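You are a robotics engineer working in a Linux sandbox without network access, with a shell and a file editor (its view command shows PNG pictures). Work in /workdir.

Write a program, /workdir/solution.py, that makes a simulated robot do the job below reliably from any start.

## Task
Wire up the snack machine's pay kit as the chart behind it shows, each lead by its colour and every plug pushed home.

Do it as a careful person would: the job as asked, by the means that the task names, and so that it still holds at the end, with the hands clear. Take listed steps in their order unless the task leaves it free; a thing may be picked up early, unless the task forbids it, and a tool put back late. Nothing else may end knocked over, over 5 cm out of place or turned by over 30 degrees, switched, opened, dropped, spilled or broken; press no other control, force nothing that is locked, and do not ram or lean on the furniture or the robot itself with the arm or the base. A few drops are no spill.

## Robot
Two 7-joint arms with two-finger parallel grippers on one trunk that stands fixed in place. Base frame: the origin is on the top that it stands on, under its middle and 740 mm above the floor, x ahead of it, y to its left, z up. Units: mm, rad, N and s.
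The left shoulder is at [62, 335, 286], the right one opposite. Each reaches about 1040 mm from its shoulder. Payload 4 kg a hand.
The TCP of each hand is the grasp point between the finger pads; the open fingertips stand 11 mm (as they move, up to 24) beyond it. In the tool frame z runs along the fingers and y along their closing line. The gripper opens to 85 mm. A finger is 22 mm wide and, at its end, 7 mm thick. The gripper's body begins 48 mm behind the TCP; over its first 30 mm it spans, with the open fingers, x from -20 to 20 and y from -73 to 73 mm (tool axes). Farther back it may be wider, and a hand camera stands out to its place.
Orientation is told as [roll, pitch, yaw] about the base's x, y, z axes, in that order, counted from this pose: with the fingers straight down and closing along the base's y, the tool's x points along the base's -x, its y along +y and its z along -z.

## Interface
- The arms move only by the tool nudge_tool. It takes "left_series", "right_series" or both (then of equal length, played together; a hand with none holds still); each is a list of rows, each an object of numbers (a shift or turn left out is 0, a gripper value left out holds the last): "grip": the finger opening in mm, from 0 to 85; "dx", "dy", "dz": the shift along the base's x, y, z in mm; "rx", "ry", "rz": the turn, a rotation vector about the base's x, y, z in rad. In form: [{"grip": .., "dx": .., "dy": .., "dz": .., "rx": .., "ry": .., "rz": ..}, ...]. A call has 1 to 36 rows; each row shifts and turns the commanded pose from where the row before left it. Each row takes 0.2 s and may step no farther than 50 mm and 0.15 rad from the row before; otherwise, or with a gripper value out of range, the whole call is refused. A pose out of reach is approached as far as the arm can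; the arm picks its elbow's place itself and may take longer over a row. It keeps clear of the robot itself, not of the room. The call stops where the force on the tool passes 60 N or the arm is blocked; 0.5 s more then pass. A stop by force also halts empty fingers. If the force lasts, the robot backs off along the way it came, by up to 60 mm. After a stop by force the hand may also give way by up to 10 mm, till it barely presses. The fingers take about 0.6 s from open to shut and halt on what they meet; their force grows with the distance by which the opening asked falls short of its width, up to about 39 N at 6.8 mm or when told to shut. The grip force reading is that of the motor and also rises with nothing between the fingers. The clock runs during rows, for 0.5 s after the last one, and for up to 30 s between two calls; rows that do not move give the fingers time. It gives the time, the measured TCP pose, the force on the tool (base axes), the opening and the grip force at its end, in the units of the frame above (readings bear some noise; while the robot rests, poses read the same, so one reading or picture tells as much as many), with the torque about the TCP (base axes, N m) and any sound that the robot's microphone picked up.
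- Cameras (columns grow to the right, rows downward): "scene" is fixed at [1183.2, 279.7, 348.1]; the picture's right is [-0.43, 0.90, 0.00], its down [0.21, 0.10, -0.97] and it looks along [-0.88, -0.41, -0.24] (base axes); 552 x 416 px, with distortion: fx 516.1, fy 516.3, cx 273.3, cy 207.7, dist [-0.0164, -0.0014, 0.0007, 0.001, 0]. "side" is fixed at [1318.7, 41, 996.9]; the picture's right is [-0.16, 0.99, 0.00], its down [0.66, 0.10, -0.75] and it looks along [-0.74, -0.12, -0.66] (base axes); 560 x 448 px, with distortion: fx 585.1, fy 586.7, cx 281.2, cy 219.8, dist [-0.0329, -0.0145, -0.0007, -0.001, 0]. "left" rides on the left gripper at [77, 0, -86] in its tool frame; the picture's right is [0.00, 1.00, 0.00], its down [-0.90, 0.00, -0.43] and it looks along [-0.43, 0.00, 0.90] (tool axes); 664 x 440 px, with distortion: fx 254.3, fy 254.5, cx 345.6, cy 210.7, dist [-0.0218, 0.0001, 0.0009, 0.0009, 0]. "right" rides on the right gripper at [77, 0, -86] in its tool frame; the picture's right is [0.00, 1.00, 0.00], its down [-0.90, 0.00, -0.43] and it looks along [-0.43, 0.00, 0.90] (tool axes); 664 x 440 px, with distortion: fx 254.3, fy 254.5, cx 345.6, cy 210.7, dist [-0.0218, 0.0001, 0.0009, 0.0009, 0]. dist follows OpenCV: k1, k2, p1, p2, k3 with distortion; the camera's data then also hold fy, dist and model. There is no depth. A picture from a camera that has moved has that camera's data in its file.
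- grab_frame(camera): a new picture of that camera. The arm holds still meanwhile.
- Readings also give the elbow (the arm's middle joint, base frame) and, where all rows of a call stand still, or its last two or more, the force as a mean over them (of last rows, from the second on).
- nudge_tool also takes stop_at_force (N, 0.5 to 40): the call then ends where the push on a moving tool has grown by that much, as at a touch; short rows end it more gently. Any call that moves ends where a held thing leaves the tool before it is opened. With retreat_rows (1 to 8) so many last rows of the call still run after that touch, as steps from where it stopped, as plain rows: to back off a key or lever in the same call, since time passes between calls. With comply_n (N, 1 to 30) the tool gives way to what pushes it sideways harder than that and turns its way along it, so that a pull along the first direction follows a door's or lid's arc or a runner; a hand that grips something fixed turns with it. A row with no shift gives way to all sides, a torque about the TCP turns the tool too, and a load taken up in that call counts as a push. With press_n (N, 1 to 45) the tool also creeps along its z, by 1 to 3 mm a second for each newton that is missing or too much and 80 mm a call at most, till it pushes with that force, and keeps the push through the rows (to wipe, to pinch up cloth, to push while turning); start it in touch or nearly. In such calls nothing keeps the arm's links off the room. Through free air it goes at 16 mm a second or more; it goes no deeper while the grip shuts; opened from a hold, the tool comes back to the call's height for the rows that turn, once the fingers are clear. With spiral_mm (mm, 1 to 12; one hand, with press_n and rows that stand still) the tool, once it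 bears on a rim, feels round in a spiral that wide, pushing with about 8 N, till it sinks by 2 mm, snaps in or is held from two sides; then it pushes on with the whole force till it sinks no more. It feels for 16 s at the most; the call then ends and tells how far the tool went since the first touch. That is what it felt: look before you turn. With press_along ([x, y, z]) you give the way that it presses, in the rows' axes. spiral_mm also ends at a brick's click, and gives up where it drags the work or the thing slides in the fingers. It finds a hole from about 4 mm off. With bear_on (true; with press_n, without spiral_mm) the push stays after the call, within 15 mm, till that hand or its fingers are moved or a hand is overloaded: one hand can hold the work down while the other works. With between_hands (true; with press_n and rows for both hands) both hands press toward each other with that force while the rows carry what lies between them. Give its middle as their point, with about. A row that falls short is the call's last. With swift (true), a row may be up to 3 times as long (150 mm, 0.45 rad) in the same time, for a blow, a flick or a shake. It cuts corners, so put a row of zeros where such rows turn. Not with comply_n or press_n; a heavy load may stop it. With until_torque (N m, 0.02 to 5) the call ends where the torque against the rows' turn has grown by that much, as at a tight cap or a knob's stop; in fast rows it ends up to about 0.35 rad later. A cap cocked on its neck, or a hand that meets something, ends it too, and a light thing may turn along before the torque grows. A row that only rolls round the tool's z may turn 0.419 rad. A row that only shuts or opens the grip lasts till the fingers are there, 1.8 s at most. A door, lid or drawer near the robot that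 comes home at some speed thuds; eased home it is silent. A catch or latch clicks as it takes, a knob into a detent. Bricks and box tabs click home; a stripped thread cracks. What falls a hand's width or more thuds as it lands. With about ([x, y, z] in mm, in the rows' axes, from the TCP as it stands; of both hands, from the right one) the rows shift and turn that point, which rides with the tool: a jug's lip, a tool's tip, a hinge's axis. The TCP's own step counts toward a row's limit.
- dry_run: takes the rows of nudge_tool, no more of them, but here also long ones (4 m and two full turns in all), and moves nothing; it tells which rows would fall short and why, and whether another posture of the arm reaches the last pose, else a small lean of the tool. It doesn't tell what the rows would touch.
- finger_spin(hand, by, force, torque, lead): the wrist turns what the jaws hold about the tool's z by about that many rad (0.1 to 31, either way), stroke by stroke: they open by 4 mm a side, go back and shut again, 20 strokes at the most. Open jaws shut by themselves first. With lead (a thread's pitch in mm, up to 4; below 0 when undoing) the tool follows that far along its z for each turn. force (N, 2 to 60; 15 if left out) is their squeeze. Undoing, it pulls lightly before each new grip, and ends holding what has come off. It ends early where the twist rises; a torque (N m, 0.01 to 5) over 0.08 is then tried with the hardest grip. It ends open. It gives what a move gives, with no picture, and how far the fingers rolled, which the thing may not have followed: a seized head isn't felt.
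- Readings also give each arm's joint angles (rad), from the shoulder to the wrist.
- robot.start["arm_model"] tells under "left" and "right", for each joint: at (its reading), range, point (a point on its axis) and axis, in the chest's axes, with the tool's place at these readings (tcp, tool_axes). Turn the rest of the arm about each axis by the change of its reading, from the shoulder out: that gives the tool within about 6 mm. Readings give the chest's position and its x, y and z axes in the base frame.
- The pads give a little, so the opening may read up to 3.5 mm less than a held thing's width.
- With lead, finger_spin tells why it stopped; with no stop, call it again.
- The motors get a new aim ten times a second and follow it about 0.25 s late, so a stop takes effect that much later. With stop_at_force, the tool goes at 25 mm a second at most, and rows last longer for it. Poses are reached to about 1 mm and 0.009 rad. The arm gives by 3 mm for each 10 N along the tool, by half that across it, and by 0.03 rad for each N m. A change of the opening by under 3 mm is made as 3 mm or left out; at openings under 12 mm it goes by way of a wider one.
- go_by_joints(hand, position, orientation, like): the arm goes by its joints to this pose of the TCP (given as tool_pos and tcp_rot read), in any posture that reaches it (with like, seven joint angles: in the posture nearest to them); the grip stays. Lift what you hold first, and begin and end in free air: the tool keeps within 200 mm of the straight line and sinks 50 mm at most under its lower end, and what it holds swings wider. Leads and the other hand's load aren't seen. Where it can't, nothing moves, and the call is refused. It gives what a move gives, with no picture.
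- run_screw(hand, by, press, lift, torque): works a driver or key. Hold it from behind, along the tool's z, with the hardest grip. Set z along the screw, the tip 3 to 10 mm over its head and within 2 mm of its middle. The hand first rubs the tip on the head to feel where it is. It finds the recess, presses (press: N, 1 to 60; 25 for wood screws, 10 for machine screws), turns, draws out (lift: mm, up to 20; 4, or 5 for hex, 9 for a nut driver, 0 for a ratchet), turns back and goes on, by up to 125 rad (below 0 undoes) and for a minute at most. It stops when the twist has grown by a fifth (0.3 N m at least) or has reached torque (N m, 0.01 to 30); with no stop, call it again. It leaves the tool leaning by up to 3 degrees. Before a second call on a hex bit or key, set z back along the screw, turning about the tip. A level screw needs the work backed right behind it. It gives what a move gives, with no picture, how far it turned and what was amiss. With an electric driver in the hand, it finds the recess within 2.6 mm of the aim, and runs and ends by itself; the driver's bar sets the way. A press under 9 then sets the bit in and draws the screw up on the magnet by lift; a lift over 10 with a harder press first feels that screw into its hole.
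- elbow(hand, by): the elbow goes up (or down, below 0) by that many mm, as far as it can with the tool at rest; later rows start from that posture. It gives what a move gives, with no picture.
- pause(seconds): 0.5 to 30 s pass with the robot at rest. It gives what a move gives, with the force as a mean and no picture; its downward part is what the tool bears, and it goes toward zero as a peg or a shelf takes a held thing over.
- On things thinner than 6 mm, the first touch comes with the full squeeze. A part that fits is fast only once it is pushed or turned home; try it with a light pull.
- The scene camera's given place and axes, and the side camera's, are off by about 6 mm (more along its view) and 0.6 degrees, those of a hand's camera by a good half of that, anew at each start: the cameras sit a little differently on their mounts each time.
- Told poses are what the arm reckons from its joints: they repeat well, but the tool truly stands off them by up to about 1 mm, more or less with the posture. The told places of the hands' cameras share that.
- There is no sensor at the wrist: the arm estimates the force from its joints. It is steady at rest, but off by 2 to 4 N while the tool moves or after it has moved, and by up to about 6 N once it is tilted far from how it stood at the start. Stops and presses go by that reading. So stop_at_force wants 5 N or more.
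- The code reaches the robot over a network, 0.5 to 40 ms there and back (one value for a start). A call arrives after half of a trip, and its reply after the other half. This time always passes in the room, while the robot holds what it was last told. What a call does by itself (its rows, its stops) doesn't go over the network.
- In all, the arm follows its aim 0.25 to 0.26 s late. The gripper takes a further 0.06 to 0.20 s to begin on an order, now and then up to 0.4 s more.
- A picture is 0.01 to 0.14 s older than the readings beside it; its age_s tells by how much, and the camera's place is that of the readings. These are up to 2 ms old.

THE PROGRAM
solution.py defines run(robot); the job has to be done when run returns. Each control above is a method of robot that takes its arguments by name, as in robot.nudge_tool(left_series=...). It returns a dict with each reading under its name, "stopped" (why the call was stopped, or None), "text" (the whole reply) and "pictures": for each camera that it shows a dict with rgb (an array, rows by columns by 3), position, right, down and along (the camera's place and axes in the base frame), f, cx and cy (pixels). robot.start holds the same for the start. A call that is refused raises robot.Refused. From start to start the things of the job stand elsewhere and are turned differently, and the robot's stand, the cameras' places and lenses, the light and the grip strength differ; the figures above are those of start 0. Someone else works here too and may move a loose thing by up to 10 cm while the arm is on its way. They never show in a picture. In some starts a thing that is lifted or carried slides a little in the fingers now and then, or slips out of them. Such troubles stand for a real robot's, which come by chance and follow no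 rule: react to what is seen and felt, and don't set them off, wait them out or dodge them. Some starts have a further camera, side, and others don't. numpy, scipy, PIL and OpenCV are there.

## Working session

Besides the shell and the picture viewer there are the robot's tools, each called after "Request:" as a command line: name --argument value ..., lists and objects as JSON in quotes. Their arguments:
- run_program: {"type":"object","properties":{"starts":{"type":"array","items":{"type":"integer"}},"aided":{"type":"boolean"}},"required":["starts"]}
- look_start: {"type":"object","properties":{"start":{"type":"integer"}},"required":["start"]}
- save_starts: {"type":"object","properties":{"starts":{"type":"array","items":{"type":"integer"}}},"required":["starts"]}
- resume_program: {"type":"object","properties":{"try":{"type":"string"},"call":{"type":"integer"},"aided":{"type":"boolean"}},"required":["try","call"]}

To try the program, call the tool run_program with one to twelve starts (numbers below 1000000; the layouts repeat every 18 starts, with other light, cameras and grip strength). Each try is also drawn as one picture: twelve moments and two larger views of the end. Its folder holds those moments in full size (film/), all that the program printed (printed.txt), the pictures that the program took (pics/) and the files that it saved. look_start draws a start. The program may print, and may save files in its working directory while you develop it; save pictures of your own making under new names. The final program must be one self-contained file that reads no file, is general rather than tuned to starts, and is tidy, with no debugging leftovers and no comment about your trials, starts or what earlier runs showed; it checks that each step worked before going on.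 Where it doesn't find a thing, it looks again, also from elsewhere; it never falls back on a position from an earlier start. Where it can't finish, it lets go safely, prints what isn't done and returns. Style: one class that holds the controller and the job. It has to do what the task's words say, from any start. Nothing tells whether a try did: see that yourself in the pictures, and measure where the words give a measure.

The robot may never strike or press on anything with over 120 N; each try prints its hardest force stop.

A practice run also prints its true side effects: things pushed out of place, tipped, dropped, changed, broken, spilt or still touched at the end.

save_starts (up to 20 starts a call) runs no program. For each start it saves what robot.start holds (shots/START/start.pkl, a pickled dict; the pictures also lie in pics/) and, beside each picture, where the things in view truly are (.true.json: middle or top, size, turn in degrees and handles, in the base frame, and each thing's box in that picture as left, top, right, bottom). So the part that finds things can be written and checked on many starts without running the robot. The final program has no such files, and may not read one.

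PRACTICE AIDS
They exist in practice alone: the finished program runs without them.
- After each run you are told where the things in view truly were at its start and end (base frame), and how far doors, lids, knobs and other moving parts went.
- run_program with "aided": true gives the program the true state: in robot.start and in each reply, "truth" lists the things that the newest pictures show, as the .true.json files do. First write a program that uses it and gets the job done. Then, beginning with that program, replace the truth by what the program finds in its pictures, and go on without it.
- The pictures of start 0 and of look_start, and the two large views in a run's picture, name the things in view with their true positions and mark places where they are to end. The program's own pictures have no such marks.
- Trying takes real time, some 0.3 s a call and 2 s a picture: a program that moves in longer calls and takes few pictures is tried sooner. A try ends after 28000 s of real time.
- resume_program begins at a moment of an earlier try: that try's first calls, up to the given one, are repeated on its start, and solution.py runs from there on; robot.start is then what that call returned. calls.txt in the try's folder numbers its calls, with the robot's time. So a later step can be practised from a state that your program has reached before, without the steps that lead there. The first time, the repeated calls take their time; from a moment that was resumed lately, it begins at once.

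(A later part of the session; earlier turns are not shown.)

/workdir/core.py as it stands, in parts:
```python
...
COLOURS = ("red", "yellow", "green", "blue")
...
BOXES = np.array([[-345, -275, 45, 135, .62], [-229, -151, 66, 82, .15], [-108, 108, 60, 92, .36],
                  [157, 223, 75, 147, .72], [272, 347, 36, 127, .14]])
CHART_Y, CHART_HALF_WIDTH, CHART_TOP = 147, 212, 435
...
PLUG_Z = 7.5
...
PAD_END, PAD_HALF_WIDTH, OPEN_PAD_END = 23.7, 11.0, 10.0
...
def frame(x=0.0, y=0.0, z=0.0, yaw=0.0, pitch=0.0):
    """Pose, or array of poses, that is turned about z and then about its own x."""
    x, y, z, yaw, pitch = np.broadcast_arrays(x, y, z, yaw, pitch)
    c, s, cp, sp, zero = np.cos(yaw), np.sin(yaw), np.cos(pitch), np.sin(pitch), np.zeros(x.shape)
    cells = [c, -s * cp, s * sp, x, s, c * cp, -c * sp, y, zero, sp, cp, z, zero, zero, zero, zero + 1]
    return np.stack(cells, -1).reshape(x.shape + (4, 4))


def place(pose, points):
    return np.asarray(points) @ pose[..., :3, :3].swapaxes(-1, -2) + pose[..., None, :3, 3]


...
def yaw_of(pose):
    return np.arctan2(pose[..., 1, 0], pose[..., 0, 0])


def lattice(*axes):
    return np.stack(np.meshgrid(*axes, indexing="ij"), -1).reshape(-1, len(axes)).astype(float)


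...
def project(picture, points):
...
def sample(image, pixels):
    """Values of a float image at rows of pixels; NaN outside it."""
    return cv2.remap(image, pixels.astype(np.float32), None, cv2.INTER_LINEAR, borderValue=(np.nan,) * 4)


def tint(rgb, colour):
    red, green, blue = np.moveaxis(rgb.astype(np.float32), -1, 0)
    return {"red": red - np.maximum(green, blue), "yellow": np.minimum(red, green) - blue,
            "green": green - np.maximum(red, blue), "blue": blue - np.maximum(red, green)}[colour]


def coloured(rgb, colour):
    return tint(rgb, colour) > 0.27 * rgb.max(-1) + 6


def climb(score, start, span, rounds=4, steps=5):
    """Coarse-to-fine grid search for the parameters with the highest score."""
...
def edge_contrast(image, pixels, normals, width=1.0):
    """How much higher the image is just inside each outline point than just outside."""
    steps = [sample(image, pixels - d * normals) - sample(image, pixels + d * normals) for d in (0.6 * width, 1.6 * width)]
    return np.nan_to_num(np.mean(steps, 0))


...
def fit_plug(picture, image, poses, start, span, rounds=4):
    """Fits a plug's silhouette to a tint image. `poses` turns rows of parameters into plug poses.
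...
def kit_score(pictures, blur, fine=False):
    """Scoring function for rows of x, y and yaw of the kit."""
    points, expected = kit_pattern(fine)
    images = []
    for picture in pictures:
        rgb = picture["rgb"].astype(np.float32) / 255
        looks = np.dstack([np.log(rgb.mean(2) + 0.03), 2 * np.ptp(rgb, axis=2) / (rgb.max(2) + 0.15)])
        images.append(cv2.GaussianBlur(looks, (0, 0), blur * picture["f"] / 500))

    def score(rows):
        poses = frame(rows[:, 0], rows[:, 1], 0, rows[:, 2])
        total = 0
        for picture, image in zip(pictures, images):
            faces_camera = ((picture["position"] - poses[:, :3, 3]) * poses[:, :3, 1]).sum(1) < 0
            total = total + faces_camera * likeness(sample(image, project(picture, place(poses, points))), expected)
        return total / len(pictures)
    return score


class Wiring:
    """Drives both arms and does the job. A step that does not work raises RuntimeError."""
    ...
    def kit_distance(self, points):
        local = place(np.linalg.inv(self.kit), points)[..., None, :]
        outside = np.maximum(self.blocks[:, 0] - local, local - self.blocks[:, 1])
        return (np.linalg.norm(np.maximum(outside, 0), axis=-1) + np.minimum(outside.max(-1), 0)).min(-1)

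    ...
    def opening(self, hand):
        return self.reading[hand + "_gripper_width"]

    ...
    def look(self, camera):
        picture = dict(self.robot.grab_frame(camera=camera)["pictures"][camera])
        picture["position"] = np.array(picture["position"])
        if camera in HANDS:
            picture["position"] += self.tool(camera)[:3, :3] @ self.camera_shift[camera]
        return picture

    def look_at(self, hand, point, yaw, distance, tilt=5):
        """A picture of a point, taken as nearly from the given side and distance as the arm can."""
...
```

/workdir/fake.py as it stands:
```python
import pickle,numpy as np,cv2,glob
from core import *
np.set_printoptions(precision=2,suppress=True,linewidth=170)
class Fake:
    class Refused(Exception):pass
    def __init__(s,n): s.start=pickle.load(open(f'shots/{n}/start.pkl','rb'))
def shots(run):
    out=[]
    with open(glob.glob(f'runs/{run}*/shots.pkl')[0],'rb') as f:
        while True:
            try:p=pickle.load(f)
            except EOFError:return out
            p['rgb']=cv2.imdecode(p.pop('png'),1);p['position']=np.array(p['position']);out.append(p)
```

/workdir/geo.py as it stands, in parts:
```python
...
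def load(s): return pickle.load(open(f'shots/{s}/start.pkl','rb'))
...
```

View /workdir/v/a.png

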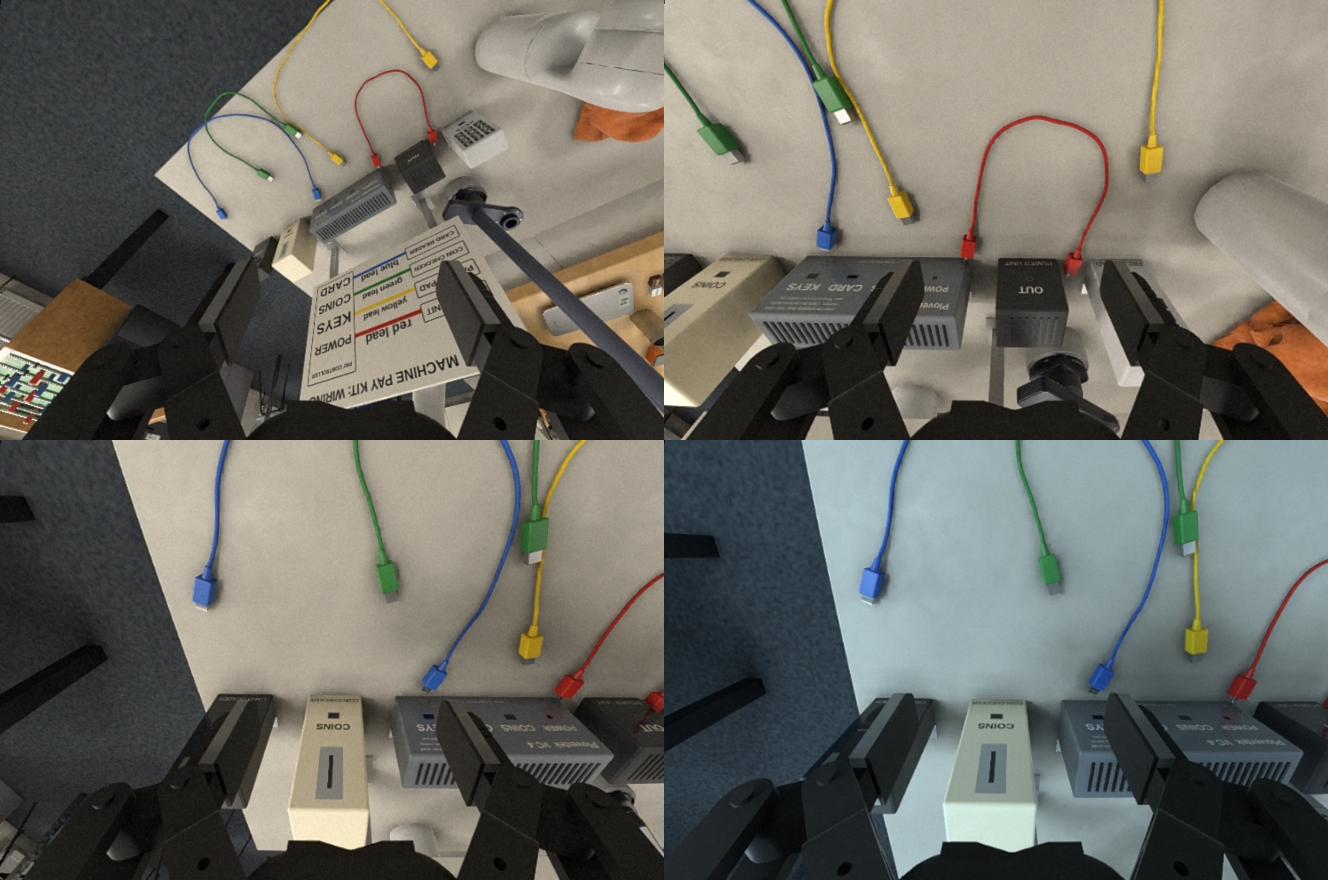

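```bash
cd /workdir; python3 - <<'E'
s=open('core.py').read()
s=s.replace('''        picture["position"] = np.array(picture["position"])
''','''        picture["rgb"] = balanced(picture["rgb"])
        picture["position"] = np.array(picture["position"])
''')
s=s.replace('''def tint(rgb, colour):
    red, green, blue = np.moveaxis(rgb.astype(np.float32), -1, 0)''','''def balanced(rgb):
    """The picture scaled so that the table, which makes up most of its bright part, is a set grey."""
    pixels = rgb[::4, ::4].reshape(-1, 3)
    brightness = pixels.min(1)
    table = np.median(pixels[brightness >= np.percentile(brightness, 70)], 0)
    return (rgb * (190 / np.maximum(table, 1))).astype(np.float32)


def tint(rgb, colour):
    red, green, blue = np.moveaxis(rgb, -1, 0)''')
s=s.replace('picture["rgb"].astype(np.float32) / 255','picture["rgb"] / 255')
s+='''
    def set_kit(self, x, y, yaw, doubt=0):
        self.kit = frame(x, y, 0, yaw)
        blocks = [[[x0, 0, 0], [x1, depth, height]] for x0, x1, depth, height, _ in BOXES]
        blocks.append([[-CHART_HALF_WIDTH, CHART_Y - 3, 0], [CHART_HALF_WIDTH, CHART_Y + 6, CHART_TOP]])
        self.blocks = np.array(blocks) + doubt * np.array([[-1, -1, 0], [1, 1, 0]])

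    def look_at_kit(self, hand, x, y, z=0, turn=0, distance=310, tilt=5):
        return self.look_at(hand, place(self.kit, [[x, y, z]])[0], yaw_of(self.kit) + turn, distance, tilt)

    def fit_camera(self, hand, picture):
        """Finds where the camera truly sits from the edges of the open finger pads; tells if they were clear."""
        y, end, half = self.opening(hand) / 2, OPEN_PAD_END, PAD_HALF_WIDTH
        edges = np.array([[[-half, y, -22], [-half, y, end - 3]], [[2 - half, y, end], [half - 2, y, end]],
                          [[half, y + 1.5, end], [half, y + 5.5, end]]])
        edges, tool = np.r_[edges, edges * [1, -1, 1]], self.tool(hand)
        ends = project(picture, place(tool, edges))
        normals = (ends[:, 1] - ends[:, 0])[:, ::-1] * [1, -1]
        outward = ends[:, 0] - project(picture, place(tool, np.repeat([[0, y + 3, 0], [0, -y - 3, 0]], 3, 0)))
        normals *= (np.sign((normals * outward).sum(1)) / np.linalg.norm(normals, axis=1))[:, None]
        points = np.linspace(edges[:, 0], edges[:, 1], 12, axis=1).reshape(-1, 3)
        darkness = -np.minimum(picture["rgb"].max(2), 150)

        def contrast(rows, width):
            pixels = project(picture, place(tool, points - rows[:, None]))
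            return edge_contrast(darkness, pixels, np.repeat(normals, 12, 0), width)
        shift, _ = climb(lambda rows: contrast(rows, 2).mean(1), np.zeros(3), [10] * 3, rounds=2, steps=15)
        shift, _ = climb(lambda rows: contrast(rows, 1).mean(1), shift, [1.5] * 3)
        clear = (contrast(shift[None], 1) > 25).mean()
        return shift, clear

    def find_plugs(self, picture):
        """Loose plugs in a picture: colour, pose, quality of the fit and distance from the camera."""
        xs, ys = np.arange(-480, 480, 1.5), np.arange(-420, 60, 1.5)
        spots = place(self.kit, lattice(xs, ys, [PLUG_Z]))
        view = np.nan_to_num(sample(picture["rgb"], project(picture, spots).reshape(len(xs), len(ys), 2)))
        taken = [project(picture, self.sockets[socket]["home"][:3, 3]) for socket in self.seated]
        plugs = []
        for colour in COLOURS:
            depth = cv2.distanceTransform(coloured(view, colour).astype(np.uint8), cv2.DIST_L2, 5) * 1.5
            count, labels = cv2.connectedComponents((depth > 5.5).astype(np.uint8))
            image = tint(picture["rgb"], colour)
            for label in range(1, count):
                blob = (labels == label).ravel()
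                centre = np.average(spots[blob], 0, depth.ravel()[blob] - 5)
                sight = picture["position"] - centre
                distance = np.linalg.norm(sight)
                hidden = self.kit_distance(centre + np.linspace(0, 0.8, 60)[:, None] * sight).min() < 0
                seated = any(np.linalg.norm(project(picture, centre) - pixel) < 12 * picture["f"] / distance for pixel in taken)
                if hidden or seated or not 6 < blob.sum() < 700:
                    continue

                def poses(rows):
                    return frame(rows[:, 0], rows[:, 1], PLUG_Z, rows[:, 2])
                fits = [fit_plug(picture, image, poses, [*centre[:2], yaw], [3, 3, 0.15], rounds=1)
                        for yaw in np.linspace(-np.pi, np.pi, 16, endpoint=False)]
                fits = [fit_plug(picture, image, poses, found, [2, 2, 0.15])
                        for found, _ in sorted(fits, key=lambda fit: -fit[1])[:3]]
                found, quality = max(fits, key=lambda fit: fit[1])
                if quality > 0.2:
                    plugs.append({"colour": colour, "pose": frame(*found[:2], PLUG_Z, found[2]),
                                  "quality": quality, "distance": distance})
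        return plugs
'''
open('core.py','w').write(s)
E
sed -i "s/p\['rgb'\]=cv2.imdecode(p.pop('png'),1)/p['raw']=cv2.imdecode(p.pop('png'),1);p['rgb']=balanced(p['raw'])/" fake.py
cat >> fake.py <<'E'
import json
def truth(n):
    T={}
    for c in ('side','scene','left','right'):
        for t in json.load(open(f'shots/{n%18}/pics/000_{c}.true.json'))['things']:
            if 'plug' in t['name']: T[(t['name'].split()[0],)+tuple(t['centre'][:2])]=t['yaw']
    return [(c,x,y,a) for (c,x,y),a in sorted(T.items())]
E
python3 - <<'E'
from fake import *
import time
for s,k in((0,[309.6,28.9,.8]),(10,[311,42,.8])):
    w=Wiring(Fake(s));S=shots(f'009_start{s}');w.set_kit(*k)
    for p in S[1:]:
        w.reading=p['read'];t=time.time();sh,c=w.fit_camera(p['cam'],p);print(p['cam'],sh,round(c,2),round(time.time()-t,2))
        p['position']=p['position']+w.tool(p['cam'])[:3,:3]@sh
        x,sc=climb(kit_score([p],1.5,True),k,[12,12,.03],5,7);print('  kit',x[:2],np.degrees(x[2]).round(2),round(sc,2))
        w.set_kit(*x);t=time.time();o=[]
        for g in w.find_plugs(p):
            c,x,y,a=min(truth(s),key=lambda t:np.hypot(*(g['pose'][:2,3]-t[1:3])))
            o.append(f"{g['colour'][0]}{c[0]}({g['pose'][0,3]-x:.1f},{g['pose'][1,3]-y:.1f},{np.degrees(yaw_of(g['pose']))-a:.0f}|{g['quality']:.2f})")
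        print('  ',*o,round(time.time()-t,1))
E
```

```text
right [-0.4  -4.86 -1.75] 0.57 0.07
  kit [310.63  28.09] 45.53 0.8
   rr(4.4,-6.0,0|0.98) rr(5.3,-5.5,-0|0.98) yy(3.9,-8.1,1|0.97) yy(4.9,-5.8,-0|0.96) bb(3.6,-3.9,-0|0.94) bb(3.1,-3.6,-4|0.88) 0.4
right [-2.71 -3.37  1.92] 0.67 0.06
  kit [311.76  35.89] 45.38 0.55
   rr(3.2,0.2,0|0.98) rr(3.2,0.3,-0|0.91) yy(4.2,-2.2,1|0.97) yy(2.9,-0.6,1|0.86) gg(3.5,0.4,1|0.98) bb(2.1,-0.0,1|0.84) bb(0.5,1.3,-0|0.61) 0.5
right [-1.92 -5.15  0.42] 0.68 0.07
  kit [314.21  36.7 ] 45.44 0.66
   rr(4.2,-1.3,0|0.98) yy(4.1,-1.2,-1|0.97) gg(4.2,-0.8,-0|0.99) gg(4.9,1.0,-0|0.90) bb(3.7,0.7,1|0.98) bb(2.6,2.5,-1|0.84) 0.4
left [ 4.89  0.79 -8.15] 0.61 0.07
  kit [313.24  38.34] 45.17 0.58
   rr(2.2,-5.9,1|0.99) yy(2.8,-4.2,-0|0.99) gg(4.7,-3.8,0|0.99) bb(0.6,-1.3,1|0.98) bb(3.5,2.2,0|0.87) 0.4
right [11.17 -4.66 -8.23] 0.51 0.07
  kit [315.79  33.44] 45.12 0.76
   rr(3.0,-4.3,0|0.95) rr(5.1,-3.6,-1|0.94) yy(4.0,-8.5,0|0.97) yy(7.2,-4.7,-2|0.93) bb(8.5,-0.7,-2|0.93) bb(13.4,0.1,-3|0.89) 0.4
right [ 2.33 -0.49  1.01] 0.75 0.06
  kit [309.   37.8] 44.75 0.55
   rr(0.2,2.5,1|0.86) rr(0.4,2.4,-1|0.91) yy(0.3,0.2,-0|0.99) yy(1.6,0.4,0|0.87) gg(2.5,-0.2,-1|0.96) bb(1.7,2.8,-0|0.82) 0.4
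right [ 6.92 -3.25 -8.18] 0.49 0.06
  kit [310.8  41.8] 44.93 0.69
   rr(-12.3,-6.9,-110|0.57) rr(-7.2,-1.9,-0|0.97) yy(-2.7,-3.3,0|0.97) gg(1.1,-5.2,-0|0.99) gg(3.9,-1.0,0|0.96) bb(-1.5,2.7,1|0.96) bb(8.7,5.7,-0|0.81) 0.5
left [ 1.58 -3.23  0.9 ] 0.43 0.06
  kit [313.65  40.56] 45.09 0.57
   rr(-1.8,-2.8,0|0.98) yy(1.1,-3.5,0|1.00) gg(3.9,-3.7,0|1.00) gg(4.8,-1.3,1|0.98) bb(1.3,0.5,1|0.98) bb(6.2,3.2,0|0.86) 0.4
```

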